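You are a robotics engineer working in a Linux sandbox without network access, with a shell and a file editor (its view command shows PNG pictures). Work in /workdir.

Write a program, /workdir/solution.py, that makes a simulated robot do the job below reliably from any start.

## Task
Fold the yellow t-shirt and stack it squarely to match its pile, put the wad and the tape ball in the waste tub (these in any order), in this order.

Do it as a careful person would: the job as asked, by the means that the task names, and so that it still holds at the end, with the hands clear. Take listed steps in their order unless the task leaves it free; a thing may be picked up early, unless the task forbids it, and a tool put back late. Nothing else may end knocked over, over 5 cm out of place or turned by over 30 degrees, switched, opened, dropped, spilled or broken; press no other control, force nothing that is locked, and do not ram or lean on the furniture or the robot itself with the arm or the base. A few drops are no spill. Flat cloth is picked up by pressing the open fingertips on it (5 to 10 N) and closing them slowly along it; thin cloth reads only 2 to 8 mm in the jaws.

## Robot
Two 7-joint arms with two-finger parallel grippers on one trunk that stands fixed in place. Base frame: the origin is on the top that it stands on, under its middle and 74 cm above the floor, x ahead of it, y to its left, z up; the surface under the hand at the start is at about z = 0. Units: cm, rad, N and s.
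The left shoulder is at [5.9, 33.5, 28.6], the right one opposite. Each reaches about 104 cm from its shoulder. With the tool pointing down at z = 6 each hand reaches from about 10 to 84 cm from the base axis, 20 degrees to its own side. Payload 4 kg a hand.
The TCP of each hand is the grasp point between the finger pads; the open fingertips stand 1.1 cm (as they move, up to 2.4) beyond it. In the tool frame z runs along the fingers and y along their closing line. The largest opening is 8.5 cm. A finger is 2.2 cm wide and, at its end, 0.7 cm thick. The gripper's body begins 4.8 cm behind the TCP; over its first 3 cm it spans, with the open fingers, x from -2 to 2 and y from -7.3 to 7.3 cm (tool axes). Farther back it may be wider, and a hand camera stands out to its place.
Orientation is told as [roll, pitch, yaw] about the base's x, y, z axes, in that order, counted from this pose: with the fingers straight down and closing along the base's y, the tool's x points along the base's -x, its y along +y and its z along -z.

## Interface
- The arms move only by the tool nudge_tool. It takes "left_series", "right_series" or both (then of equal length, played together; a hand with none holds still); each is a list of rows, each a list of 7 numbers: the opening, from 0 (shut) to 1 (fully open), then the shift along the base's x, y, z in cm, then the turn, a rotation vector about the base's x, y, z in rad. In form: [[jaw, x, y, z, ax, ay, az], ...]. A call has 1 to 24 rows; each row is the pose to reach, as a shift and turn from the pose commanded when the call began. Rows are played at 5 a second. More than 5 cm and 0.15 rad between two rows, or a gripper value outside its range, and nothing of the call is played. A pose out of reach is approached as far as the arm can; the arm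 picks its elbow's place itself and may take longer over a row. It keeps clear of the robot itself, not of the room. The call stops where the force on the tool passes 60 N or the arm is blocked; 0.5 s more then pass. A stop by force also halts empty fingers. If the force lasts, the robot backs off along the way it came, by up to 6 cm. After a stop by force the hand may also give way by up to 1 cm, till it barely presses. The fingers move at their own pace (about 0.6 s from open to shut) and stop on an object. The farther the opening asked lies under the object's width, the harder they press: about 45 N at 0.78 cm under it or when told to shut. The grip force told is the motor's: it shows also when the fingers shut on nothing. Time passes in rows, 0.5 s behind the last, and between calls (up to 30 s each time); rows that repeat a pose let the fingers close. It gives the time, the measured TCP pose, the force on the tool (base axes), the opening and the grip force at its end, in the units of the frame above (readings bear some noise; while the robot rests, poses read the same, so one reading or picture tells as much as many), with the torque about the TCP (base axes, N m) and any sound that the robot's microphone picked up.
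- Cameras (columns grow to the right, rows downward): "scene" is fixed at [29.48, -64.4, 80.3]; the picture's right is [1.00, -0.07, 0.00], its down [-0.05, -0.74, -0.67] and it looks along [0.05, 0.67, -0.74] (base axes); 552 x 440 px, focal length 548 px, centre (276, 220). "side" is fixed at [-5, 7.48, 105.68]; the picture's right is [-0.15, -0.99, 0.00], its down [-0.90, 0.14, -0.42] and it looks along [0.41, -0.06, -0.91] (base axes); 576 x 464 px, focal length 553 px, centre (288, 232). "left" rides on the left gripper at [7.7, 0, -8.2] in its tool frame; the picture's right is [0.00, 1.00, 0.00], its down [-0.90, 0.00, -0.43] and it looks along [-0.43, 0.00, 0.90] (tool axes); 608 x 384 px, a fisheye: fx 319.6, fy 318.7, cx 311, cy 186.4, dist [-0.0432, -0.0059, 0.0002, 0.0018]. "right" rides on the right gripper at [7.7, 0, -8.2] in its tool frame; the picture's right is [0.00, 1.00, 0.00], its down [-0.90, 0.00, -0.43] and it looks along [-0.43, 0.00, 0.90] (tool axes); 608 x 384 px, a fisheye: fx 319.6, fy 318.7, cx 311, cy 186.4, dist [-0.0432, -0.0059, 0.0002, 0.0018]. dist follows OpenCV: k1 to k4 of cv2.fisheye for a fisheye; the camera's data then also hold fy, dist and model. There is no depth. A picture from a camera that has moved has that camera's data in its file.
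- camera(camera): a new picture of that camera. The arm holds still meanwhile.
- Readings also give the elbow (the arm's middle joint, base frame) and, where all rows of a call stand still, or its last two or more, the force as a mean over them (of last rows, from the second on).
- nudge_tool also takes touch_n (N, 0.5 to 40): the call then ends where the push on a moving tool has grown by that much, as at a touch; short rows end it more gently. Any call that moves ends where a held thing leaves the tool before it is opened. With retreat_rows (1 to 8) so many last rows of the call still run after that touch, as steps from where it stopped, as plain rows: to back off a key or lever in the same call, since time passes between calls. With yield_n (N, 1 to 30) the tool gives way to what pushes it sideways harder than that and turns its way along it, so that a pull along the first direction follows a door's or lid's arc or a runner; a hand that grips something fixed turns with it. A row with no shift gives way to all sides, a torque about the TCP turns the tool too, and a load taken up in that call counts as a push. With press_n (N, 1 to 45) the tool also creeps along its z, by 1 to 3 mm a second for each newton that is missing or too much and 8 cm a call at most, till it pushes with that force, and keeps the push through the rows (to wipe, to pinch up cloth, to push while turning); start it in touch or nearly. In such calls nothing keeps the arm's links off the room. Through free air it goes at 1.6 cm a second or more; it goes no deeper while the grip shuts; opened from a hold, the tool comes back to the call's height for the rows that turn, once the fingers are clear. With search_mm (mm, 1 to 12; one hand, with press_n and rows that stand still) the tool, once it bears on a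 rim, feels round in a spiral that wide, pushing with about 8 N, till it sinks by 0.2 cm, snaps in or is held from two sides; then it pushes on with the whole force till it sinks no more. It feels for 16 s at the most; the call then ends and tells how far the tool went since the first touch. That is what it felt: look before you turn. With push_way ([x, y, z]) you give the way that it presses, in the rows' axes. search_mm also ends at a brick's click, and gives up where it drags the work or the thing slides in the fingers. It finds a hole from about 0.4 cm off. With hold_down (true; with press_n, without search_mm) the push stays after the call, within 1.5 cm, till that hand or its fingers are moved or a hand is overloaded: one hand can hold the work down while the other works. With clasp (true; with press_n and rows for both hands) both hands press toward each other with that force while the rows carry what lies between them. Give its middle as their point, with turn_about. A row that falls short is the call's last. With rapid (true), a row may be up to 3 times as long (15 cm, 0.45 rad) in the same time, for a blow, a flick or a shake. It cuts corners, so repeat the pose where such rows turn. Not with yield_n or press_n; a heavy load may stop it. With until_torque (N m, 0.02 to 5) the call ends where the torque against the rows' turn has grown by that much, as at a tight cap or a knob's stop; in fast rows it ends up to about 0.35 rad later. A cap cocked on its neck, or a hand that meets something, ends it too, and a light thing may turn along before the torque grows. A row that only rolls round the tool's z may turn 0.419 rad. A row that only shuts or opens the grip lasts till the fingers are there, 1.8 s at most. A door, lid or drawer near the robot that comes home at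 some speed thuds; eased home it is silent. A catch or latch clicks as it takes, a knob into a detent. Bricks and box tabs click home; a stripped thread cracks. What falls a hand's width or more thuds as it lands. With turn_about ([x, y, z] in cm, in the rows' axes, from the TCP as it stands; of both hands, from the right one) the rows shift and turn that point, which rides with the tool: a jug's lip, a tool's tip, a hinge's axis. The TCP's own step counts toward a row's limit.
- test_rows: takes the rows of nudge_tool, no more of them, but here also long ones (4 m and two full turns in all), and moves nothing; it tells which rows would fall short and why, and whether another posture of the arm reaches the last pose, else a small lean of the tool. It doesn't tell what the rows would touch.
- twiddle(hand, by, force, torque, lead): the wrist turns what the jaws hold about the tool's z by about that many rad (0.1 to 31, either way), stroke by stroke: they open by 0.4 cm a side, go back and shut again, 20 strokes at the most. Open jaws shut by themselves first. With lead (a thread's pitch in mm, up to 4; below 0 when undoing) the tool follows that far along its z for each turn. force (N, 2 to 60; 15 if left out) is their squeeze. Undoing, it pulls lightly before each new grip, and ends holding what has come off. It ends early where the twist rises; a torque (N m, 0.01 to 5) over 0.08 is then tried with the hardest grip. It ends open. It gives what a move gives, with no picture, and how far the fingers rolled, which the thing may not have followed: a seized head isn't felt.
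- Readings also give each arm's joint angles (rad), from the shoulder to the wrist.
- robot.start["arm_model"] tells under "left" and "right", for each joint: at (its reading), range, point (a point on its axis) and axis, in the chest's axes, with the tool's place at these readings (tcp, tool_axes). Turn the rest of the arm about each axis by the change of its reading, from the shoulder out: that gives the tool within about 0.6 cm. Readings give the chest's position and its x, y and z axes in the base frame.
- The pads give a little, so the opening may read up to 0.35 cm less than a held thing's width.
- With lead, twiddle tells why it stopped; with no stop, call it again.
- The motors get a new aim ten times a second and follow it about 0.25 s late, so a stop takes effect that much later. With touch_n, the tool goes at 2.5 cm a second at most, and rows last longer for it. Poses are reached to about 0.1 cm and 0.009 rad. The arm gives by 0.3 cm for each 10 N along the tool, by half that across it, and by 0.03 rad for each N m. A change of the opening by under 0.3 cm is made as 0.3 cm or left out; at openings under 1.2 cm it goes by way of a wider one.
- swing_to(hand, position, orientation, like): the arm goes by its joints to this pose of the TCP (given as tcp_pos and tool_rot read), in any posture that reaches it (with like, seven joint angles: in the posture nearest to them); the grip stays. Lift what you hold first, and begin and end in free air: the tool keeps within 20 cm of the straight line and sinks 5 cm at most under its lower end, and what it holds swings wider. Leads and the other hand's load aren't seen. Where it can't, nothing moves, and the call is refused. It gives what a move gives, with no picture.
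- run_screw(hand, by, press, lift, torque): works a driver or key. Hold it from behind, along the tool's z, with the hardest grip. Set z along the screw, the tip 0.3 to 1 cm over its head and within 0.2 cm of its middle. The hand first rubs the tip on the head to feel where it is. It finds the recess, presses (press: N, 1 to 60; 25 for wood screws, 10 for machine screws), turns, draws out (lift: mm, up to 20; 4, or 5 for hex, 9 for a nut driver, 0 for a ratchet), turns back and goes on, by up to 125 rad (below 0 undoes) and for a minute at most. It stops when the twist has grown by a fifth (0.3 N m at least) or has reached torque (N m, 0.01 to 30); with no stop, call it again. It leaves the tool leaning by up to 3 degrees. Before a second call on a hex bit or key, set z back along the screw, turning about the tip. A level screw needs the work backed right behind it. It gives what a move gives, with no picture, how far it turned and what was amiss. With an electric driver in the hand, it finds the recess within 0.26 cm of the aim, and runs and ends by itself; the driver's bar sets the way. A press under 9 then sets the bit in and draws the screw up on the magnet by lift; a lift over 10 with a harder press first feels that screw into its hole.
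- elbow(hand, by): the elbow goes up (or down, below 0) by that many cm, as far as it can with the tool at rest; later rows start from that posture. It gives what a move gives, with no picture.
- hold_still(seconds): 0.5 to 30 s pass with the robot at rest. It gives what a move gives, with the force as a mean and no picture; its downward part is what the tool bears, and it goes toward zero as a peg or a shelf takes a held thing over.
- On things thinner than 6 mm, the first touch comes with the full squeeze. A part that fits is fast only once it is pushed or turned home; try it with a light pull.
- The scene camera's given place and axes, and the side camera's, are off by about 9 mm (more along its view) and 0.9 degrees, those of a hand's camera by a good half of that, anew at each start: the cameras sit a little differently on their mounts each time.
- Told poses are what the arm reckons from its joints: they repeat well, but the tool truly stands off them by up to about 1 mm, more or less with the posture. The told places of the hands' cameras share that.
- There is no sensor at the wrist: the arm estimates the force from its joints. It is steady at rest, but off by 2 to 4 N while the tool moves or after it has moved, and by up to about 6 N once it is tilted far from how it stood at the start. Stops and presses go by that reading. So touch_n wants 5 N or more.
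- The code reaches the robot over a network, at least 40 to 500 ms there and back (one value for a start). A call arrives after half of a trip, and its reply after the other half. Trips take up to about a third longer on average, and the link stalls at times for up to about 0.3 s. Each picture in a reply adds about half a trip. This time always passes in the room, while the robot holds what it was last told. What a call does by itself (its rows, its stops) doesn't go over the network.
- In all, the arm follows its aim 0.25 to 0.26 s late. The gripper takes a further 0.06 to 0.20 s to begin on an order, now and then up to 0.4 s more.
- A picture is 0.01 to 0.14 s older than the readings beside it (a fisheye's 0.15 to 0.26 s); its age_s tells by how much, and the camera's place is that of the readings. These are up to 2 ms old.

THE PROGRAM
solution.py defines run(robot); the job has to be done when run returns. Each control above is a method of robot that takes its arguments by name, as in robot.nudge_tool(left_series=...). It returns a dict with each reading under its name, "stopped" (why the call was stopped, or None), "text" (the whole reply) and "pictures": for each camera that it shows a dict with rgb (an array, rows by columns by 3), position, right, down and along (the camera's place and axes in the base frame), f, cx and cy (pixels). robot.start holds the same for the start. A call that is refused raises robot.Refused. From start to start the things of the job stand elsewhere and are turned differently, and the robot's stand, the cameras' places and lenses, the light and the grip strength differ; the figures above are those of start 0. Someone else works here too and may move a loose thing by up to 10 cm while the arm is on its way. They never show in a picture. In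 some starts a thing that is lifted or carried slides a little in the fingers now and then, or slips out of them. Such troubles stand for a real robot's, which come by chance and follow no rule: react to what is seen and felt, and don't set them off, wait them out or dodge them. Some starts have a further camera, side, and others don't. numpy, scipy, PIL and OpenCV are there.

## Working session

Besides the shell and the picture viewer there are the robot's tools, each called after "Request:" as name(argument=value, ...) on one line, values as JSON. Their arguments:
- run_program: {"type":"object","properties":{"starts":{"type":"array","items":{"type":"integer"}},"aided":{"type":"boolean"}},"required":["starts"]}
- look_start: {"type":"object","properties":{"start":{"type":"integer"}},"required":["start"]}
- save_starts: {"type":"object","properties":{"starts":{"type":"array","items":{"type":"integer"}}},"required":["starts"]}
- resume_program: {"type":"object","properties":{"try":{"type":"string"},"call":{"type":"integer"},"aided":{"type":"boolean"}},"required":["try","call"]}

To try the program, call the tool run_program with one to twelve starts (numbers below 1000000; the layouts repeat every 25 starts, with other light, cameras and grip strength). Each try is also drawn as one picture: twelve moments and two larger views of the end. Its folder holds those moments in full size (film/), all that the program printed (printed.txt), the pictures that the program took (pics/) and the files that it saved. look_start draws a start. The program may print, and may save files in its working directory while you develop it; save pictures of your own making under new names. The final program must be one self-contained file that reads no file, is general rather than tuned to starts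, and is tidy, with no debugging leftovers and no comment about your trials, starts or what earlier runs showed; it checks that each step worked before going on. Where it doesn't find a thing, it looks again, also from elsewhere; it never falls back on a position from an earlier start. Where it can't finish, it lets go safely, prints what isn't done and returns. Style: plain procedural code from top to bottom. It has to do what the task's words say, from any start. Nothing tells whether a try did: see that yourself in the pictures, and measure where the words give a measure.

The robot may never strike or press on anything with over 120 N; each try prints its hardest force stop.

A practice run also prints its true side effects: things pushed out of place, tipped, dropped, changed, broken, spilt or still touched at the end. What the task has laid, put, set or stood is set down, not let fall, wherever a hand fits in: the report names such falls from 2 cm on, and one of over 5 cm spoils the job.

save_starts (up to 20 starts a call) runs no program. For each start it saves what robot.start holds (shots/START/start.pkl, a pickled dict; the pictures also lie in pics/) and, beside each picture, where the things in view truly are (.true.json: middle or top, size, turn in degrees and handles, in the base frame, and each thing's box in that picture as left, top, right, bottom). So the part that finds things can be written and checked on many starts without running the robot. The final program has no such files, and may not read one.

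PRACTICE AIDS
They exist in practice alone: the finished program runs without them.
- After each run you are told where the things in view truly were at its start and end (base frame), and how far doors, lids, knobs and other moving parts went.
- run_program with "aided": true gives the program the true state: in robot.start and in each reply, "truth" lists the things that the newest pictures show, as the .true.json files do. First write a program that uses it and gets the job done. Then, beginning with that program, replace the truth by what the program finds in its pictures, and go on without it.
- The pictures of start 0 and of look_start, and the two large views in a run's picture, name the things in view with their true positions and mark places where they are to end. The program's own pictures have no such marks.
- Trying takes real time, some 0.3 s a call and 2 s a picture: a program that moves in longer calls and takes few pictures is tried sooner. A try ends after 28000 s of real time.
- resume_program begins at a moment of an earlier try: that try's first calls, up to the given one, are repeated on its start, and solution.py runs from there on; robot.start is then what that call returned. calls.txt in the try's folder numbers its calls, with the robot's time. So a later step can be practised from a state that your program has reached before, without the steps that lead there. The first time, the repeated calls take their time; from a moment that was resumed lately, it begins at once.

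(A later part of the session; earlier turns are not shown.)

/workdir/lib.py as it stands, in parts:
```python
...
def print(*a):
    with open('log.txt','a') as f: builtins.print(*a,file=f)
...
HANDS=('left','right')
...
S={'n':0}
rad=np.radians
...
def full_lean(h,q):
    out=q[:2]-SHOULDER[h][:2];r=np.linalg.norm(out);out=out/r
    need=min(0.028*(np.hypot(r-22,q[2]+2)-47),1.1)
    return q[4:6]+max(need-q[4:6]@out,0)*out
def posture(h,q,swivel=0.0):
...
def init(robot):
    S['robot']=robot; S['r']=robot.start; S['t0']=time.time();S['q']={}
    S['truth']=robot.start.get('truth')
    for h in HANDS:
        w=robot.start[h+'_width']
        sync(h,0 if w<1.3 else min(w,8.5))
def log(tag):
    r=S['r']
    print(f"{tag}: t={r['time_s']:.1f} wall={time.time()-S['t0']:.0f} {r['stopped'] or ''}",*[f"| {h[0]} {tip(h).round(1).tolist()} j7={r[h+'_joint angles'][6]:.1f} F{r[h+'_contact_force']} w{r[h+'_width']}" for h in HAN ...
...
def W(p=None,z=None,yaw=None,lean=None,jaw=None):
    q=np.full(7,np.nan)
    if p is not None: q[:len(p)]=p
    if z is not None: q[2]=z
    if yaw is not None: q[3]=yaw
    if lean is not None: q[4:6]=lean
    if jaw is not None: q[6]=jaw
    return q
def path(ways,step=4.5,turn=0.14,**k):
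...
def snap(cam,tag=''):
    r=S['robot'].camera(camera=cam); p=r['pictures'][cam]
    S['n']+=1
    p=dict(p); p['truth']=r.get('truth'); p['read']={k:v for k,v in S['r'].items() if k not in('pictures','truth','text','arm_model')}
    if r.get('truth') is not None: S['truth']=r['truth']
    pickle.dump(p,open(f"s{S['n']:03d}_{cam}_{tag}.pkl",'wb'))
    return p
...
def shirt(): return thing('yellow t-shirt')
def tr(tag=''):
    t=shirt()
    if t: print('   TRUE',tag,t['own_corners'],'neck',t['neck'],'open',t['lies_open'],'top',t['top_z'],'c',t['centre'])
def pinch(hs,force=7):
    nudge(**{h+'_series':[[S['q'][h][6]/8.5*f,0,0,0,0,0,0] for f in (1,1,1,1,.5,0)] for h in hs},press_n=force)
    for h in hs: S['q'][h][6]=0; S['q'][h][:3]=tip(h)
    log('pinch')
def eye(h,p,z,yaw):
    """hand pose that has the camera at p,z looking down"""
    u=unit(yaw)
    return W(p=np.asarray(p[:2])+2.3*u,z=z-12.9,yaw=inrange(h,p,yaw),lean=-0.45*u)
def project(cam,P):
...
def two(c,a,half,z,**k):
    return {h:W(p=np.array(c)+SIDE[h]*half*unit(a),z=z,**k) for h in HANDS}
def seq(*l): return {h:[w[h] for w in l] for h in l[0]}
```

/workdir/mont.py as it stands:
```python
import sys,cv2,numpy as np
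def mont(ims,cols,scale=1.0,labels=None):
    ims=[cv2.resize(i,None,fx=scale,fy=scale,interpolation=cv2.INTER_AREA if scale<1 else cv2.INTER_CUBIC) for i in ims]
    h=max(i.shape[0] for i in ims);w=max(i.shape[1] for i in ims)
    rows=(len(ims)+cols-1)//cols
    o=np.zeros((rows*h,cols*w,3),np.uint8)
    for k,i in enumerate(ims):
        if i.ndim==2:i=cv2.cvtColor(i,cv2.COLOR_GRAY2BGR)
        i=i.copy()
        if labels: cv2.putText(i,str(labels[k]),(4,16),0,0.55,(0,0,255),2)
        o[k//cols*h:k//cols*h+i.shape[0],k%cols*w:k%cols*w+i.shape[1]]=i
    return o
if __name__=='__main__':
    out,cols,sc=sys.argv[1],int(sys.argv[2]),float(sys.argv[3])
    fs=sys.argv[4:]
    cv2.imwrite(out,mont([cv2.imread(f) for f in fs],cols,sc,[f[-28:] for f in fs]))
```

```bash
cd /workdir; d=$(ls -d runs/*|tail -1); cut -c1-220 $d/log.txt; python3 ov.py 5,70,-55,10 8 3 $d/s00[345]*
```

```text
   swing [-0.35  0.48 -0.4   1.69  0.21  1.01 -1.18] [-0.325, 0.483, -0.361, 1.682, 0.194, 1.012, -1.152] [24.12, -39.7, 66.0]
a: t=11.2 wall=7  | l [46.4, 28.3, 30.2] j7=2.6 F[-0.1, -0.1, -0.1] w8.51 | r [50.7, -36.2, 16.0] j7=-1.2 F[-0.3, 3.0, 0.5] w8.51
   swing [ 0.98  0.86 -0.25  0.95  0.19  1.35 -2.93] [1.004, 0.857, -0.183, 0.948, 0.141, 1.346, -2.897] [23.48, 6.49, 56.19]
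a: t=27.9 wall=17  | l [35.3, -21.8, 16.0] j7=-2.9 F[-0.1, -1.0, 0.3] w8.51 | r [50.7, -36.2, 16.0] j7=-1.2 F[-0.4, 3.1, 0.3] w8.51
down: t=29.3 wall=20  | l [35.3, -21.8, 0.7] j7=-2.9 F[-0.8, -0.8, 0.7] w3.04 | r [50.6, -36.1, 0.6] j7=-1.3 F[1.0, 0.6, -0.6] w2.99
pinch: t=36.3 wall=63  | l [35.5, -21.9, 0.3] j7=-2.9 F[1.2, -1.2, 6.6] w0.24 | r [50.6, -36.1, 0.3] j7=-1.3 F[0.1, 1.6, 6.7] w0.64
up: t=40.2 wall=86  | l [49.9, -0.9, 39.6] j7=-2.3 F[-0.4, -1.2, -1.1] w0.24 | r [49.9, -42.0, 39.7] j7=-1.4 F[0.5, 0.1, 0.4] w0.59
   TRUE  [[50.1, -9.6, 9.2], [50.1, -39.1, 12.5], [49.7, -43.1, 39.5], [48.7, -0.5, 37.6]] neck [51.0, -22.8, 26.4] open 0.19 top 41.0 c [49.7, -22.6, 28.4]
wide: t=41.3 wall=92  | l [49.9, 1.5, 39.9] j7=-2.2 F[0.1, -1.5, -0.3] w0.24 | r [50.0, -44.5, 39.9] j7=-1.4 F[-0.8, 1.5, -0.6] w0.59
   TRUE  [[49.3, -9.9, 11.3], [49.4, -39.1, 13.6], [49.8, -45.6, 39.7], [48.9, 1.5, 38.1]] neck [51.2, -22.4, 29.4] open 0.17 top 41.3 c [49.7, -22.8, 30.8]
wide: t=42.2 wall=97  | l [50.0, 2.4, 40.1] j7=-2.2 F[0.4, -3.6, 0.3] w0.24 | r [50.0, -45.5, 40.0] j7=-1.4 F[0.6, 3.7, -0.9] w0.59
   TRUE  [[49.3, -9.8, 12.5], [49.5, -38.8, 14.2], [49.8, -46.5, 39.8], [49.2, 2.2, 38.2]] neck [50.7, -22.3, 30.6] open 0.15 top 41.6 c [49.6, -22.8, 31.8]
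wide: t=43.1 wall=103  | l [49.9, 3.5, 40.1] j7=-2.2 F[-0.4, -5.0, 0.3] w0.24 | r [50.0, -46.3, 39.9] j7=-1.4 F[0.8, 5.8, 0.1] w0.59
   TRUE  [[48.6, -9.4, 13.6], [48.9, -38.1, 14.6], [49.8, -47.4, 39.7], [49.2, 2.9, 38.4]] neck [50.0, -22.2, 31.5] open 0.14 top 41.8 c [49.4, -22.6, 32.5]
   ! right hand out of reach, approached as far as the arm can: row 21 (row 21: joint 4 at its end (1 is at the shoulder); short by 0.8 cm and 0.0 rad)
   ! short
laid: t=48.1 wall=129  | l [25.0, 1.6, 2.4] j7=-2.7 F[0.5, -1.3, 1.5] w0.24 | r [25.6, -44.6, 3.0] j7=-1.4 F[0.5, 2.1, 0.5] w0.59
rel: t=49.5 wall=135  | l [25.0, 1.6, 10.0] j7=-2.7 F[-0.9, -1.1, 0.6] w3.04 | r [25.7, -44.7, 10.0] j7=-1.2 F[-1.1, 0.3, -1.1] w2.99
look: t=52.5 wall=137  | l [40.0, 15.0, 25.0] j7=-2.1 F[0.4, -0.2, 0.1] w3.04 | r [35.7, -21.9, 37.0] j7=-0.1 F[-0.1, -0.9, -0.8] w2.99
   TRUE  [[52.7, -9.0, 0.2], [50.9, -39.8, 0.2], [25.8, -45.6, 0.4], [26.8, 0.5, 0.3]] neck [35.9, -22.6, 0.6] open 0.68 top 2.8 c [33.5, -23.0, 0.7]
still: t=56.1 wall=140  | l [40.0, 15.0, 25.0] j7=-2.1 F[0.3, 0.1, -0.2] w3.04 | r [35.7, -21.9, 37.0] j7=-0.1 F[0.1, -0.8, 0.2] w2.99
still: t=59.7 wall=142  | l [40.0, 15.0, 25.0] j7=-2.1 F[0.3, 0.0, -0.2] w3.04 | r [35.7, -21.9, 37.0] j7=-0.1 F[0.2, -0.8, 0.1] w2.99
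```

View /workdir/v/a.png

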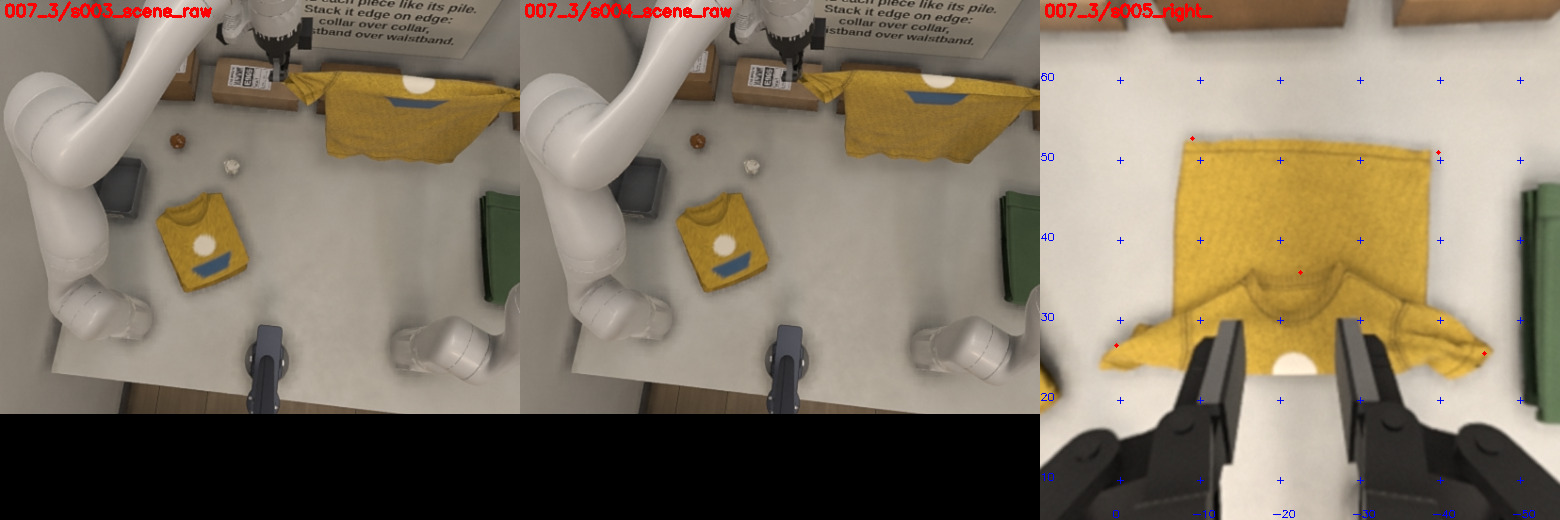

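```bash
cd /workdir && python3 - <<'E'
s=open('lib.py').read()
s=s.replace("""    return q[4:6]+max(need-q[4:6]@out,0)*out""","""    most=(r-27+0.2*min(q[2],40))/33
    have=q[4:6]@out
    return q[4:6]+(max(need,min(have,most))-have)*out""")
s=s.replace("lean=-0.45*u)","lean=-0.45*u,jaw=8.5)")
open('lib.py','w').write(s)
E
cat runs/007_start3/calls.txt | tail -5
cat > solution.py <<'E'
import sys,os
sys.path.insert(0,'/workdir')
from lib import *
def run(robot):
    init(robot)
    a=np.array([49.9,-38.3]);b=np.array([51.7,-10.5])
    path({'left':[W(b,10,rad(270),0,3)],'right':[W(a,10,rad(-270),0,3)]})
    path({h:[W(z=0.6)] for h in HANDS});log('down')
    pinch(HANDS)
    path(seq(two([40,-23],rad(90),14,24),two([28,-23],rad(90),14,36),two([24,-23],rad(90),14,48)),3.5);log('up');snap('scene','raw');snap('side','raw');tr()
    path(seq(two([19,-23],rad(90),14,46),two([19,-23],rad(90),14,42),two([56,-23],rad(90),14,5),two([61,-23],rad(90),14,1)),3);log('laid')
    path({h:[W(jaw=3),W(z=10)] for h in HANDS});log('rel')
    path({'left':[W([40,15],25)],'right':[eye('right',[35,-22],55,rad(180))]});log('look')
    snap('right');tr()
E
```

```text
14 49.5 s nudge_tool
15 52.5 s nudge_tool
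16 52.5 s camera
17 56.1 s hold_still
18 59.7 s hold_still
```

Request:
resume_program(try="007_start3", call=16, aided=true)

```text
start 3: the program ran to its end; ended at 81 s after 11 calls; force stops 0; side effects: none; picture: runs/008_start3/film.png
truly, at the start (base frame, cm): yellow t-shirt middle [43.6, -28.7, 3.2], its own corners (two of the hem, then the upper outer ends) [[35.9, -30.6, 0.1], [42.9, -28.5, 0.1], [50.2, -37.6, 0.1], [36.8, -22.2, 0.1]], the middle of its top edge [52.3, -29.5, 0.5], 20% lying open; wad middle [47.8, 14.3, 1.8], turned 6.0 degrees; waste tub top [38.0, 42.7, 0.4], turned -90.0 degrees; tape ball middle [53.4, 29.9, 1.7], turned 92.0 degrees; waste tub middle [38.0, 42.7, 3.0], turned -90.0 degrees; folded yellow t-shirt middle [27.2, 19.1, 3.1], turned -60.0 degrees; returned parcel middle [72.6, -18.0, 3.8], turned -89.0 degrees; folded yellow t-shirt middle [26.8, 18.9, 1.0], turned -62.0 degrees; returned parcel middle [72.6, 37.0, 5.0], turned -88.0 degrees; returned parcel middle [72.6, 10.0, 3.0], turned -91.0 degrees
truly, at the end (base frame, cm): yellow t-shirt middle [40.3, -22.8, 0.5], its own corners (two of the hem, then the upper outer ends) [[62.4, -7.3, 0.9], [62.6, -38.1, 0.9], [32.3, -39.6, 0.2], [32.8, -6.9, 0.1]], the middle of its top edge [20.4, -22.9, 0.2], 92% lying open; wad middle [47.8, 14.3, 1.8], turned 6.0 degrees; waste tub top [38.0, 42.7, 0.4], turned -90.0 degrees; tape ball middle [53.4, 29.9, 1.7], turned 92.0 degrees; folded yellow t-shirt middle [27.2, 19.1, 3.1], turned -60.0 degrees; folded yellow t-shirt middle [26.8, 18.9, 1.0], turned -62.0 degrees; waste tub middle [38.0, 42.7, 3.0], turned -90.0 degrees; returned parcel middle [72.6, 10.0, 3.0], turned -91.0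 degrees
```

```bash
cd /workdir; d=$(ls -d runs/*|tail -1); cut -c1-220 $d/log.txt; python3 ov.py 5,70,-55,10 8 3 $d/s00*.pkl
```

```text
down: t=57.3 wall=5  | l [51.7, -10.5, 0.5] j7=-2.3 F[-0.4, -0.8, 0.4] w3.04 | r [49.9, -38.3, 0.7] j7=-1.8 F[0.5, 1.5, -1.1] w2.99
pinch: t=64.2 wall=49  | l [51.7, -10.6, 0.2] j7=-2.3 F[-2.3, -0.8, 7.5] w0.4 | r [50.0, -38.3, 0.2] j7=-1.8 F[-2.3, 1.9, 8.3] w0.44
up: t=68.2 wall=74  | l [23.9, -8.8, 47.5] j7=-2.7 F[-0.7, -1.6, -1.3] w0.35 | r [23.9, -36.9, 47.7] j7=-1.1 F[0.6, 0.5, -0.4] w0.29
   TRUE  [[24.1, -7.3, 47.4], [23.9, -37.7, 48.4], [25.6, -40.5, 13.4], [25.4, -4.7, 13.3]] neck [23.9, -22.5, 7.2] open 0.12 top 49.2 c [23.4, -22.4, 26.7]
laid: t=74.7 wall=113  | l [61.1, -9.1, 1.1] j7=-2.2 F[-0.3, -0.5, 0.9] w0.35 | r [61.1, -37.0, 1.0] j7=-1.8 F[0.5, -0.3, 0.3] w0.29
rel: t=76.7 wall=122  | l [61.0, -8.9, 9.9] j7=-2.2 F[0.2, -1.6, -0.2] w2.97 | r [60.9, -37.0, 9.9] j7=-1.8 F[0.4, -1.1, -0.4] w2.97
look: t=80.7 wall=126  | l [40.0, 15.0, 25.1] j7=-2.1 F[0.3, -2.5, -0.9] w2.97 | r [32.8, -22.0, 42.2] j7=-0.2 F[1.0, -0.5, -0.1] w8.47
   TRUE  [[62.4, -7.3, 0.9], [62.6, -38.1, 0.9], [32.3, -39.6, 0.2], [32.8, -6.9, 0.1]] neck [20.4, -22.9, 0.2] open 0.92 top 3.8 c [40.3, -22.8, 0.5]
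```

View /workdir/v/a.png

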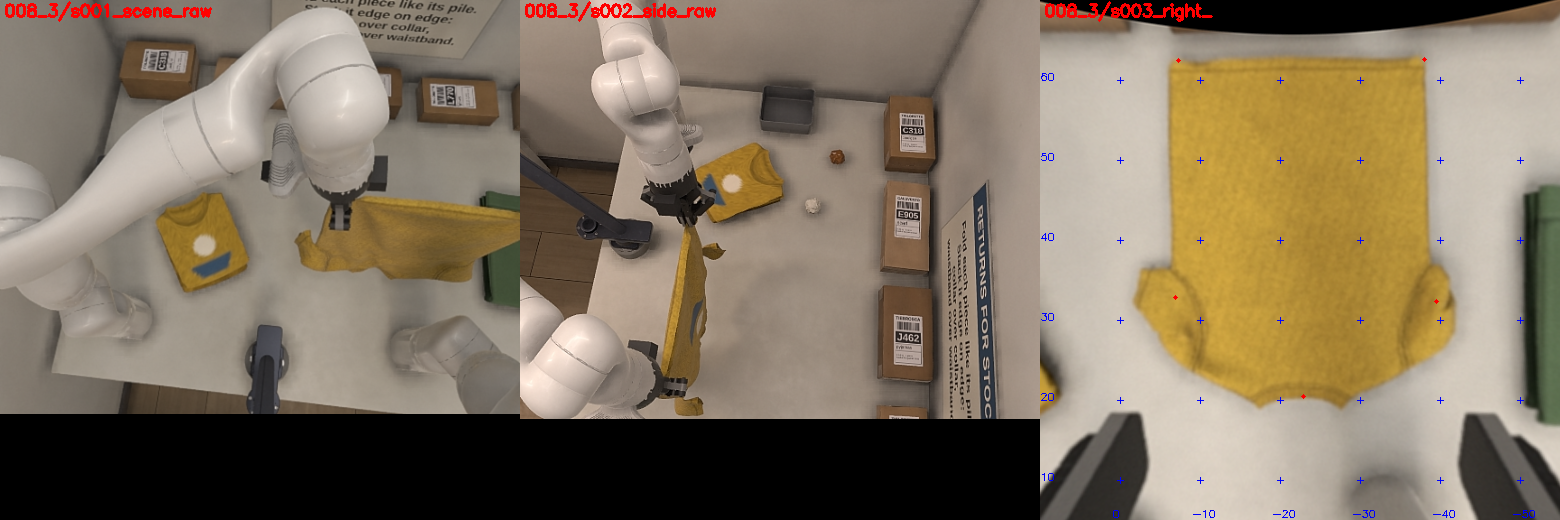

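```bash
cd /workdir && sed -n 5,13p runs/007_start3/calls.txt
cat > solution.py <<'E'
import sys,os
sys.path.insert(0,'/workdir')
from lib import *
def run(robot):
    init(robot)
    A=rad(90)
    path(seq(two([30,-22],A,23,34,lean=0),two([30,-22],A,23,27),two([50,-22],A,23,14),two([50,-22],A,23,11),two([46,-22],A,23,6),two([40,-22],A,23,2.5),two([36,-22],A,23,1.5)),3);log('laid')
    path({h:[W(jaw=3),W(z=10)] for h in HANDS});log('rel')
    path({'left':[W([40,15],25)],'right':[eye('right',[35,-22],55,rad(180))]});log('look')
    snap('right');tr()
    n=np.array(shirt()['neck'][:2])
    b=n+[-3.5,11.5];a=n+[-3.5,-11.5]
    path({'left':[W(b,10,rad(285),0,3)],'right':[W(a,10,rad(-285),0,3)]})
    path({h:[W(z=0.6)] for h in HANDS});log('down')
    pinch(HANDS)
    path(seq(two([45,-23],A,11.5,24),two([56,-23],A,11.5,44)),3.5);log('up');snap('scene','raw');snap('side','raw');tr()
    path(seq(two([60,-23],A,11.5,42),two([60,-23],A,11.5,38),two([28,-23],A,11.5,5),two([23,-23],A,11.5,1)),3);log('laid')
    path({h:[W(jaw=3),W(z=10)] for h in HANDS});log('rel')
    path({'left':[W([40,15],25)],'right':[eye('right',[35,-22],55,rad(180))]});log('look')
    snap('right');tr()
E
```

```text
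5 40.2 s nudge_tool
6 40.3 s camera
7 41.3 s nudge_tool
8 41.4 s camera
9 42.2 s nudge_tool
10 42.3 s camera
11 43.1 s nudge_tool
12 43.1 s camera
13 48.1 s nudge_tool
```

Request:
resume_program(try="007_start3", call=8, aided=true)

```text
start 3: the program ran to its end; ended at 78 s after 15 calls; force stops 0; side effects: none; picture: runs/009_start3/film.png
truly, at the start (base frame, cm): yellow t-shirt middle [43.6, -28.7, 3.2], its own corners (two of the hem, then the upper outer ends) [[35.9, -30.6, 0.1], [42.9, -28.5, 0.1], [50.2, -37.6, 0.1], [36.8, -22.2, 0.1]], the middle of its top edge [52.3, -29.5, 0.5], 20% lying open; wad middle [47.8, 14.3, 1.8], turned 6.0 degrees; waste tub top [38.0, 42.7, 0.4], turned -90.0 degrees; tape ball middle [53.4, 29.9, 1.7], turned 92.0 degrees; waste tub middle [38.0, 42.7, 3.0], turned -90.0 degrees; folded yellow t-shirt middle [27.2, 19.1, 3.1], turned -60.0 degrees; returned parcel middle [72.6, -18.0, 3.8], turned -89.0 degrees; folded yellow t-shirt middle [26.8, 18.9, 1.0], turned -62.0 degrees; returned parcel middle [72.6, 37.0, 5.0], turned -88.0 degrees; returned parcel middle [72.6, 10.0, 3.0], turned -91.0 degrees
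truly, at the end (base frame, cm): yellow t-shirt middle [31.4, -18.6, 1.0], its own corners (two of the hem, then the upper outer ends) [[40.0, -2.7, 0.2], [54.6, -18.6, 1.2], [29.9, -41.6, 1.6], [25.6, 0.3, 1.7]], the middle of its top edge [26.2, -23.2, 1.7], 60% lying open; wad middle [47.8, 14.3, 1.8], turned 6.0 degrees; waste tub top [38.0, 42.7, 0.4], turned -90.0 degrees; tape ball middle [53.4, 29.9, 1.7], turned 92.0 degrees; folded yellow t-shirt middle [27.2, 19.1, 3.1], turned -60.0 degrees; folded yellow t-shirt middle [26.8, 18.9, 1.0], turned -62.0 degrees; waste tub middle [38.0, 42.7, 3.0], turned -90.0 degrees; returned parcel middle [72.6, 10.0, 3.0], turned -91.0 degrees
```

```bash
cd /workdir; d=$(ls -d runs/*|tail -1); cut -c1-220 $d/log.txt; python3 ov.py 5,70,-55,10 7 4 $d/s00*.pkl
```

```text
laid: t=48.0 wall=33  | l [36.0, 1.0, 1.6] j7=-2.5 F[0.4, -1.2, 1.3] w0.24 | r [36.0, -44.9, 1.5] j7=-1.4 F[1.6, 2.3, 0.9] w0.59
rel: t=49.1 wall=37  | l [35.9, 1.0, 10.0] j7=-2.5 F[-1.0, -1.5, -0.2] w3.04 | r [36.0, -45.1, 10.0] j7=-1.3 F[0.8, 0.0, 0.8] w2.99
look: t=52.1 wall=39  | l [40.0, 15.0, 25.0] j7=-2.1 F[-1.5, -1.3, 0.0] w3.04 | r [32.7, -22.0, 42.1] j7=-0.2 F[0.3, -0.5, -0.5] w8.47
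   TRUE  [[25.8, -9.9, 0.2], [28.9, -39.4, 0.2], [35.5, -45.4, 0.4], [37.3, -0.3, 0.2]] neck [46.7, -23.3, 0.2] open 0.48 top 3.6 c [37.8, -23.6, 1.0]
down: t=57.2 wall=47  | l [43.2, -11.8, 0.7] j7=-2.7 F[-0.7, -1.9, 2.9] w3.04 | r [43.2, -34.8, 0.6] j7=-2.2 F[0.0, 0.9, 2.3] w2.99
pinch: t=64.4 wall=95  | l [43.2, -11.9, 0.6] j7=-2.7 F[-0.9, -0.6, 7.3] w0.55 | r [43.1, -34.8, 0.6] j7=-2.2 F[-1.1, 1.6, 6.8] w0.68
up: t=67.8 wall=114  | l [56.0, -11.3, 43.5] j7=-2.6 F[0.8, -1.8, -1.9] w0.33 | r [56.1, -34.5, 43.7] j7=-1.9 F[-0.2, 1.3, -0.7] w0.29
   TRUE  [[60.2, -6.9, 24.8], [59.8, -18.5, 9.9], [55.1, -40.5, 34.2], [58.2, -3.0, 35.5]] neck [59.0, -23.1, 45.5] open 0.19 top 47.5 c [56.4, -18.9, 33.7]
laid: t=73.3 wall=148  | l [23.0, -11.5, 1.3] j7=-2.8 F[0.0, -1.6, 2.4] w0.33 | r [22.9, -34.6, 1.0] j7=-2.2 F[0.3, -0.1, 0.9] w0.29
rel: t=74.6 wall=155  | l [22.9, -11.5, 9.9] j7=-2.8 F[-0.3, -1.2, 0.2] w2.99 | r [23.0, -34.4, 10.0] j7=-1.9 F[-0.2, 0.4, 0.3] w2.97
look: t=78.0 wall=160  | l [40.1, 15.0, 25.0] j7=-2.2 F[-0.1, -0.5, -0.2] w2.99 | r [32.7, -22.1, 42.1] j7=-0.3 F[0.9, 0.1, 0.6] w8.47
   TRUE  [[40.0, -2.7, 0.2], [54.6, -18.6, 1.2], [29.9, -41.6, 1.6], [25.6, 0.3, 1.7]] neck [26.2, -23.2, 1.7] open 0.6 top 4.6 c [31.4, -18.6, 1.0]
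```

View /workdir/v/a.png

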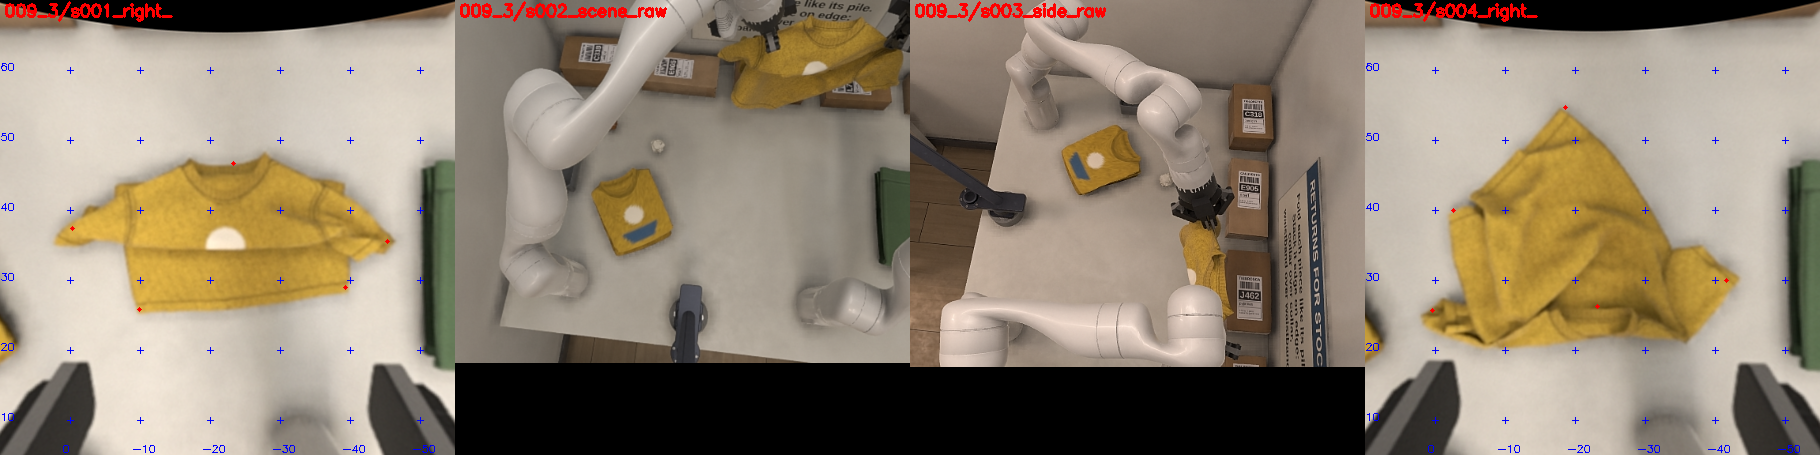

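```bash
cd /workdir && cat > solution.py <<'E'
import sys,os
sys.path.insert(0,'/workdir')
from lib import *
def run(robot):
    init(robot)
    for h in HANDS: snap(h)
    path({'left':[eye('left',[38,22],50,rad(90))],'right':[eye('right',[38,-14],50,rad(-90))]},9,.3,rapid=True);log('a')
    for h in HANDS: snap(h)
    path({'left':[eye('left',[42,24],55,rad(180))],'right':[eye('right',[40,-12],55,rad(180))]},9,.3,rapid=True);log('a')
    for h in HANDS: snap(h)
    print(S['r']['text'])
    c=np.array(shirt()['centre'][:2])
    if c[0]>20:
        h='right';path({'left':[W([40,28],30,lean=0)],h:[eye(h,c,34,rad(180))]},9,.3,rapid=True)
    else:
        h='left';path({'right':[W([36,-22],30,lean=0)],h:[W([30,5],30,rad(190),0)]},9,.3,rapid=True);log('b')
        path({h:[W(c+[9,0],24,rad(180),0)]})
    log('b');snap(h);print(S['r']['text'])
E
```

```text
(no output)
```

Request:
run_program(starts=[0,1,4,8,12,13,16,18], aided=true)

```text
start 0: the program ran to its end; ended at 7 s after 10 calls; force stops 0; side effects: none; picture: runs/010_start0/film.png
truly, at the start (base frame, cm): yellow t-shirt middle [31.3, -27.7, 3.2], its own corners (two of the hem, then the upper outer ends) [[23.4, -28.6, 0.1], [30.6, -27.4, 0.1], [36.9, -37.2, 0.1], [25.3, -20.4, 0.1]], the middle of its top edge [39.8, -29.4, 0.5], 20% lying open; wad middle [47.7, 5.3, 1.8], turned 180.0 degrees; waste tub top [33.0, 42.7, 0.4], turned -90.0 degrees; tape ball middle [47.2, 31.3, 1.7], turned 174.0 degrees; folded yellow t-shirt middle [25.5, 18.2, 3.1], turned -92.0 degrees; folded yellow t-shirt middle [25.3, 18.3, 1.0], turned -95.0 degrees; waste tub middle [33.0, 42.7, 3.0], turned -90.0 degrees; returned parcel middle [67.6, -18.0, 3.8], turned -89.0 degrees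; returned parcel middle [67.6, 10.0, 3.0], turned -91.0 degrees; returned parcel middle [67.6, 37.0, 5.0], turned -88.0 degrees
truly, at the end (base frame, cm): yellow t-shirt middle [31.3, -27.7, 3.2], its own corners (two of the hem, then the upper outer ends) [[23.4, -28.6, 0.1], [30.6, -27.4, 0.1], [36.9, -37.2, 0.1], [25.3, -20.4, 0.1]], the middle of its top edge [39.8, -29.4, 0.5], 20% lying open; wad middle [47.7, 5.3, 1.8], turned 180.0 degrees; waste tub top [33.0, 42.7, 0.4], turned -90.0 degrees; tape ball middle [47.2, 31.3, 1.7], turned 174.0 degrees; folded yellow t-shirt middle [25.5, 18.2, 3.1], turned -92.0 degrees; waste tub middle [33.0, 42.7, 3.0], turned -90.0 degrees; folded yellow t-shirt middle [25.3, 18.3, 1.0], turned -95.0 degrees; returned parcel middle [67.6, 37.0, 5.0], turned -88.0 degrees; green shorts middle [25.0, -64.2, 4.0], its own corners (two of the hem, then the upper outer ends) [[30.7, -82.6, 3.3], [32.3, -80.8, 4.2], [40.3, -69.4, 3.3], [40.3, -70.5, 4.3]], the middle of its top edge [41.1, -51.5, 4.9], 33% lying open; folded green shorts middle [27.4, -66.9, 2.4], turned -89.0 degrees; folded green shorts middle [25.4, -67.2, 0.8], turned -91.0 degrees; returned parcel middle [67.6, 10.0, 3.0], turned -91.0 degrees; returned parcel middle [67.6, -18.0, 3.8], turned -89.0 degrees

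start 1: the program ran to its end; ended at 13 s after 11 calls; force stops 0; side effects: none; picture: runs/010_start1/film.png
truly, at the start (base frame, cm): yellow t-shirt middle [34.8, 1.6, 3.2], its own corners (two of the hem, then the upper outer ends) [[26.8, 1.8, 0.1], [34.1, 2.0, 0.1], [38.8, -8.7, 0.1], [30.0, 9.7, 0.1]], the middle of its top edge [42.9, -1.4, 0.5], 20% lying open; wad middle [57.2, 33.8, 1.8], turned -113.0 degrees; waste tub top [38.0, 72.7, 0.4], turned -90.0 degrees; tape ball middle [62.6, 46.0, 1.7], turned 3.0 degrees; folded yellow t-shirt middle [19.6, 51.5, 3.1], turned -81.0 degrees; folded yellow t-shirt middle [19.6, 52.4, 1.0], turned -83.0 degrees; waste tub middle [38.0, 72.7, 3.0], turned -90.0 degrees; green shorts middle [30.1, -34.2, 4.0], its own corners (two of the hem, then the upper outer ends) [[35.7, -52.6, 3.3], [37.3, -50.8, 4.2], [45.3, -39.5, 3.3], [45.3, -40.5, 4.3]], the middle of its top edge [46.1, -21.5, 4.9], 33% lying open; returned parcel middle [72.6, 12.0, 3.8], turned -89.0 degrees
truly, at the end (base frame, cm): yellow t-shirt middle [34.8, 1.6, 3.2], its own corners (two of the hem, then the upper outer ends) [[26.8, 1.8, 0.1], [34.1, 2.0, 0.1], [38.8, -8.7, 0.1], [30.0, 9.7, 0.1]], the middle of its top edge [42.9, -1.4, 0.5], 20% lying open; wad middle [57.2, 33.8, 1.8], turned -113.0 degrees; waste tub top [38.0, 72.7, 0.4], turned -90.0 degrees; tape ball middle [62.6, 46.0, 1.7], turned 3.0 degrees; green shorts middle [30.1, -34.2, 4.0], its own corners (two of the hem, then the upper outer ends) [[35.7, -52.6, 3.3], [37.3, -50.8, 4.2], [45.3, -39.5, 3.3], [45.3, -40.5, 4.3]], the middle of its top edge [46.1, -21.5, 4.9], 33% lying open; folded yellow t-shirt middle [19.6, 51.5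, 3.1], turned -81.0 degrees; folded green shorts middle [32.4, -36.9, 2.4], turned -89.0 degrees; folded green shorts middle [30.5, -37.2, 0.8], turned -91.0 degrees; folded yellow t-shirt middle [19.6, 52.4, 1.0], turned -83.0 degrees

start 4: the program ran to its end; ended at 11 s after 11 calls; force stops 0; side effects: none; picture: runs/010_start4/film.png
truly, at the start (base frame, cm): yellow t-shirt middle [42.6, -10.1, 3.2], its own corners (two of the hem, then the upper outer ends) [[34.7, -10.6, 0.1], [41.9, -9.7, 0.1], [47.6, -20.0, 0.1], [37.1, -2.4, 0.1]], the middle of its top edge [51.0, -12.3, 0.5], 21% lying open; wad middle [61.4, 28.4, 1.8], turned 40.0 degrees; waste tub top [38.0, 62.7, 0.4], turned -90.0 degrees; tape ball middle [56.5, 42.0, 1.7], turned 7.0 degrees; folded yellow t-shirt middle [28.2, 36.9, 3.1], turned -64.0 degrees; waste tub middle [38.0, 62.7, 3.0], turned -90.0 degrees; folded yellow t-shirt middle [27.9, 36.9, 1.0], turned -67.0 degrees; returned parcel middle [72.6, 2.0, 3.8], turned -89.0 degrees; returned parcel middle [72.6, 57.0, 5.0], turned -88.0 degrees
truly, at the end (base frame, cm): yellow t-shirt middle [42.6, -10.1, 3.2], its own corners (two of the hem, then the upper outer ends) [[34.7, -10.6, 0.1], [41.9, -9.7, 0.1], [47.6, -20.0, 0.1], [37.1, -2.4, 0.1]], the middle of its top edge [51.0, -12.3, 0.5], 21% lying open; wad middle [61.4, 28.4, 1.8], turned 40.0 degrees; waste tub top [38.0, 62.7, 0.4], turned -90.0 degrees; tape ball middle [56.5, 42.0, 1.7], turned 7.0 degrees; folded yellow t-shirt middle [28.2, 36.9, 3.1], turned -64.0 degrees; folded yellow t-shirt middle [27.9, 36.9, 1.0], turned -67.0 degrees; green shorts middle [30.0, -44.2, 4.0], its own corners (two of the hem, then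 the upper outer ends) [[35.7, -62.6, 3.3], [37.3, -60.8, 4.2], [45.3, -49.5, 3.3], [45.3, -50.5, 4.3]], the middle of its top edge [46.1, -31.5, 4.9], 33% lying open; returned parcel middle [72.6, 2.0, 3.8], turned -89.0 degrees; returned parcel middle [72.6, -25.0, 2.8], turned -88.0 degrees; folded green shorts middle [32.4, -46.9, 2.4], turned -89.0 degrees; folded green shorts middle [30.4, -47.2, 0.8], turned -91.0 degrees; returned parcel middle [72.6, 30.0, 3.0], turned -91.0 degrees

start 8: the program ran to its end; ended at 12 s after 10 calls; force stops 0; side effects: none; picture: runs/010_start8/film.png
truly, at the start (base frame, cm): yellow t-shirt middle [38.6, -34.3, 3.2], its own corners (two of the hem, then the upper outer ends) [[30.8, -35.7, 0.1], [37.9, -34.1, 0.1], [44.6, -43.6, 0.1], [32.2, -27.3, 0.1]], the middle of its top edge [47.2, -35.6, 0.5], 21% lying open; wad middle [47.3, 10.3, 1.8], turned -165.0 degrees; waste tub top [38.0, 37.7, 0.4], turned -90.0 degrees; tape ball middle [59.7, 18.8, 1.7], turned 20.0 degrees; waste tub middle [38.0, 37.7, 3.0], turned -90.0 degrees; returned parcel middle [72.6, -23.0, 3.8], turned -89.0 degrees; folded yellow t-shirt middle [21.4, 11.7, 3.1], turned -105.0 degrees; folded yellow t-shirt middle [21.2, 11.9, 1.0], turned -107.0 degrees; returned parcel middle [72.6, 32.0, 5.0], turned -88.0 degrees; returned parcel middle [72.6, 5.0, 3.0], turned -91.0 degrees; returned parcel middle [72.6, -50.0, 2.8], turned -88.0 degrees
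truly, at the end (base frame, cm): yellow t-shirt middle [38.6, -34.3, 3.2], its own corners (two of the hem, then the upper outer ends) [[30.8, -35.7, 0.1], [37.9, -34.1, 0.1], [44.6, -43.6, 0.1], [32.2, -27.3, 0.1]], the middle of its top edge [47.2, -35.6, 0.5], 21% lying open; wad middle [47.3, 10.3, 1.8], turned -165.0 degrees; waste tub top [38.0, 37.7, 0.4], turned -90.0 degrees; tape ball middle [59.7, 18.8, 1.7], turned 20.0 degrees; waste tub middle [38.0, 37.7, 3.0], turned -90.0 degrees; folded yellow t-shirt middle [21.4, 11.7, 3.1], turned -105.0 degrees; folded yellow t-shirt middle [21.2, 11.9, 1.0], turned -107.0 degrees; green shorts middle [30.0, -69.2, 4.0], its own corners (two of the hem, then the upper outer ends) [[35.7, -87.6, 3.3], [37.3, -85.8, 4.2], [45.3, -74.5, 3.3], [45.3, -75.5, 4.3]], the middle of its top edge [46.1, -56.5, 4.9], 33% lying open; folded green shorts middle [32.4, -71.9, 2.4], turned -89.0 degrees; folded green shorts middle [30.4, -72.2, 0.8], turned -91.0 degrees; returned parcel middle [72.6, 32.0, 5.0], turned -88.0 degrees; returned parcel middle [72.6, -23.0, 3.8], turned -89.0 degrees

start 12: the program ran to its end; ended at 13 s after 12 calls; force stops 0; side effects: none; picture: runs/010_start12/film.png
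truly, at the start (base frame, cm): yellow t-shirt middle [9.7, -13.9, 3.2], its own corners (two of the hem, then the upper outer ends) [[4.0, -8.3, 0.1], [9.5, -13.1, 0.1], [5.7, -24.2, 0.1], [11.7, -4.6, 0.1]], the middle of its top edge [13.6, -21.6, 0.5], 21% lying open; wad middle [44.6, 10.9, 1.8], turned 140.0 degrees; waste tub top [57.1, 38.7, 0.4], turned -135.0 degrees; tape ball middle [56.5, 21.5, 1.7], turned 14.0 degrees; returned parcel middle [58.4, -8.9, 3.0], turned -136.0 degrees; waste tub middle [57.1, 38.7, 3.0], turned -135.0 degrees; folded yellow t-shirt middle [33.3, 32.7, 3.1], turned -111.0 degrees; returned parcel middle [38.6, -28.7, 3.8], turned -134.0 degrees; folded yellow t-shirt middle [33.2, 33.0, 1.0], turned -113.0 degrees
truly, at the end (base frame, cm): yellow t-shirt middle [9.7, -13.9, 3.2], its own corners (two of the hem, then the upper outer ends) [[4.0, -8.3, 0.1], [9.5, -13.1, 0.1], [5.7, -24.2, 0.1], [11.7, -4.6, 0.1]], the middle of its top edge [13.6, -21.6, 0.5], 21% lying open; wad middle [44.6, 10.9, 1.8], turned 140.0 degrees; waste tub top [57.1, 38.7, 0.4], turned -135.0 degrees; tape ball middle [56.5, 21.5, 1.7], turned 14.0 degrees; returned parcel middle [38.6, -28.7, 3.8], turned -134.0 degrees; returned parcel middle [58.4, -8.9, 3.0], turned -136.0 degrees; returned parcel middle [19.5, -47.8, 2.8], turned -133.0 degrees

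start 13: the program ran to its end; ended at 9 s after 11 calls; force stops 0; side effects: none; picture: runs/010_start13/film.png
truly, at the start (base frame, cm): yellow t-shirt middle [9.3, -12.2, 3.2], its own corners (two of the hem, then the upper outer ends) [[3.4, -6.9, 0.1], [9.1, -11.5, 0.1], [5.7, -22.7, 0.1], [11.0, -2.9, 0.1]], the middle of its top edge [13.5, -19.8, 0.5], 21% lying open; wad middle [42.3, 15.0, 1.8], turned -69.0 degrees; waste tub top [57.1, 38.7, 0.4], turned -135.0 degrees; tape ball middle [48.6, 0.7, 1.7], turned 28.0 degrees; returned parcel middle [58.4, -8.9, 3.0], turned -136.0 degrees; folded yellow t-shirt middle [31.0, 33.1, 3.1], turned -138.0 degrees; returned parcel middle [38.6, -28.7, 3.8], turned -134.0 degrees; folded yellow t-shirt middle [30.9, 33.2, 1.0], turned -141.0 degrees; waste tub middle [57.1, 38.7, 3.0], turned -135.0 degrees; returned parcel middle [77.5, 10.2, 5.0], turned -133.0 degrees
truly, at the end (base frame, cm): yellow t-shirt middle [9.3, -12.2, 3.2], its own corners (two of the hem, then the upper outer ends) [[3.4, -6.9, 0.1], [9.1, -11.5, 0.1], [5.7, -22.7, 0.1], [11.0, -2.9, 0.1]], the middle of its top edge [13.5, -19.8, 0.5], 21% lying open; wad middle [42.3, 15.0, 1.8], turned -69.0 degrees; waste tub top [57.1, 38.7, 0.4], turned -135.0 degrees; tape ball middle [48.6, 0.7, 1.7], turned 28.0 degrees; returned parcel middle [38.6, -28.7, 3.8], turned -134.0 degrees; returned parcel middle [58.4, -8.9, 3.0], turned -136.0 degrees; returned parcel middle [19.5, -47.8, 2.8], turned -133.0 degrees

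start 16: the program ran to its end; ended at 6 s after 10 calls; force stops 0; side effects: none; picture: runs/010_start16/film.png
truly, at the start (base frame, cm): yellow t-shirt middle [34.4, -34.3, 3.2], its own corners (two of the hem, then the upper outer ends) [[26.5, -35.2, 0.1], [33.7, -34.0, 0.1], [40.0, -43.8, 0.1], [28.4, -26.9, 0.1]], the middle of its top edge [42.9, -36.0, 0.5], 20% lying open; wad middle [52.4, 2.5, 1.8], turned 148.0 degrees; waste tub top [33.0, 37.7, 0.4], turned -90.0 degrees; tape ball middle [55.0, 20.8, 1.7], turned 157.0 degrees; folded yellow t-shirt middle [27.5, 16.7, 3.1], turned -113.0 degrees; returned parcel middle [67.6, -23.0, 3.8], turned -89.0 degrees; folded yellow t-shirt middle [27.3, 17.5, 1.0], turned -115.0 degrees; waste tub middle [33.0, 37.7, 3.0], turned -90.0 degrees; returned parcel middle [67.6, 32.0, 5.0], turned -88.0 degrees; returned parcel middle [67.6, 5.0, 3.0], turned -91.0 degrees; returned parcel middle [67.6, -50.0, 2.8], turned -88.0 degrees
truly, at the end (base frame, cm): yellow t-shirt middle [34.4, -34.3, 3.2], its own corners (two of the hem, then the upper outer ends) [[26.5, -35.2, 0.1], [33.7, -34.0, 0.1], [40.0, -43.8, 0.1], [28.4, -26.9, 0.1]], the middle of its top edge [42.9, -36.0, 0.5], 20% lying open; wad middle [52.4, 2.5, 1.8], turned 148.0 degrees; waste tub top [33.0, 37.7, 0.4], turned -90.0 degrees; tape ball middle [55.0, 20.8, 1.7], turned 157.0 degrees; waste tub middle [33.0, 37.7, 3.0], turned -90.0 degrees; folded yellow t-shirt middle [27.5, 16.7, 3.1], turned -113.0 degrees; folded yellow t-shirt middle [27.3, 17.5, 1.0], turned -115.0 degrees; returned parcel middle [67.6, 32.0, 5.0], turned -88.0 degrees; green shorts middle [25.0, -69.2, 4.0], its own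 corners (two of the hem, then the upper outer ends) [[30.7, -87.6, 3.3], [32.3, -85.8, 4.2], [40.3, -74.4, 3.3], [40.3, -75.5, 4.3]], the middle of its top edge [41.1, -56.5, 4.9], 33% lying open; folded green shorts middle [27.4, -71.9, 2.4], turned -89.0 degrees; returned parcel middle [67.6, -23.0, 3.8], turned -89.0 degrees; folded green shorts middle [25.4, -72.2, 0.8], turned -91.0 degrees; returned parcel middle [67.6, -50.0, 2.8], turned -88.0 degrees

start 18: the program ran to its end; ended at 16 s after 12 calls; force stops 0; side effects: none; picture: runs/010_start18/film.png
truly, at the start (base frame, cm): yellow t-shirt middle [9.1, -13.4, 3.2], its own corners (two of the hem, then the upper outer ends) [[3.3, -8.0, 0.1], [8.9, -12.7, 0.1], [5.2, -23.8, 0.1], [11.0, -4.2, 0.1]], the middle of its top edge [13.2, -21.1, 0.5], 20% lying open; wad middle [47.8, 20.5, 1.8], turned 116.0 degrees; waste tub top [57.1, 38.7, 0.4], turned -135.0 degrees; tape ball middle [58.5, 10.4, 1.7], turned -163.0 degrees; folded yellow t-shirt middle [30.6, 34.5, 3.1], turned -118.0 degrees; waste tub middle [57.1, 38.7, 3.0], turned -135.0 degrees; folded yellow t-shirt middle [31.0, 35.2, 1.0], turned -120.0 degrees; returned parcel middle [58.4, -8.9, 3.0], turned -136.0 degrees; returned parcel middle [38.6, -28.7, 3.8], turned -134.0 degrees
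truly, at the end (base frame, cm): yellow t-shirt middle [9.1, -13.4, 3.2], its own corners (two of the hem, then the upper outer ends) [[3.3, -8.0, 0.1], [8.9, -12.7, 0.1], [5.2, -23.8, 0.1], [11.0, -4.2, 0.1]], the middle of its top edge [13.2, -21.1, 0.5], 20% lying open; wad middle [47.8, 20.5, 1.8], turned 116.0 degrees; waste tub top [57.1, 38.7, 0.4], turned -135.0 degrees; tape ball middle [58.5, 10.4, 1.7], turned -163.0 degrees; returned parcel middle [38.6, -28.7, 3.8], turned -134.0 degrees; returned parcel middle [58.4, -8.9, 3.0], turned -136.0 degrees; returned parcel middle [19.5, -47.8, 2.8], turned -133.0 degrees
```

```bash
cd /workdir; grep -h -E '!|^b:|elbow' runs/010_start{1,12}/log.txt | cut -c1-200; stat -c '%w' runs/010*/printed.txt|cut -c12-19|xargs; python3 ov.py -20,85,-70,80 3 4 runs/010_start{12,1}/s00[3567]*.pkl
```

```text
left_elbow: [-2.1, 10.7, 63.39]
right_elbow: [-1.2, -31.57, 69.98]
b: t=12.8 wall=14  | l [40.0, 28.0, 29.9] j7=0.5 F[0.3, -1.2, -0.6] w8.51 | r [32.5, 1.6, 21.1] j7=-1.9 F[-0.4, 0.7, 0.8] w8.51
left_elbow: [11.7, 14.8, 66.1]
right_elbow: [22.41, -25.29, 66.61]
left_elbow: [-0.61, 42.42, 69.12]
right_elbow: [-6.88, -19.19, 66.21]
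b: t=10.2 wall=16  | l [30.1, 5.0, 30.0] j7=-0.9 F[0.7, -0.2, -2.2] w8.51 | r [35.8, -22.0, 30.0] j7=0.0 F[-0.6, -1.5, -0.6] w8.51
b: t=12.7 wall=18  | l [18.7, -13.9, 24.0] j7=-1.0 F[0.4, 2.0, -1.0] w8.51 | r [35.8, -22.0, 30.0] j7=0.0 F[-0.3, -0.6, -0.2] w8.51
left_elbow: [3.81, 12.59, 65.4]
right_elbow: [5.0, -21.69, 69.09]
01:59:02 01:59:32 01:59:02 01:59:03 01:59:02 01:59:05 01:59:05 01:59:29
```

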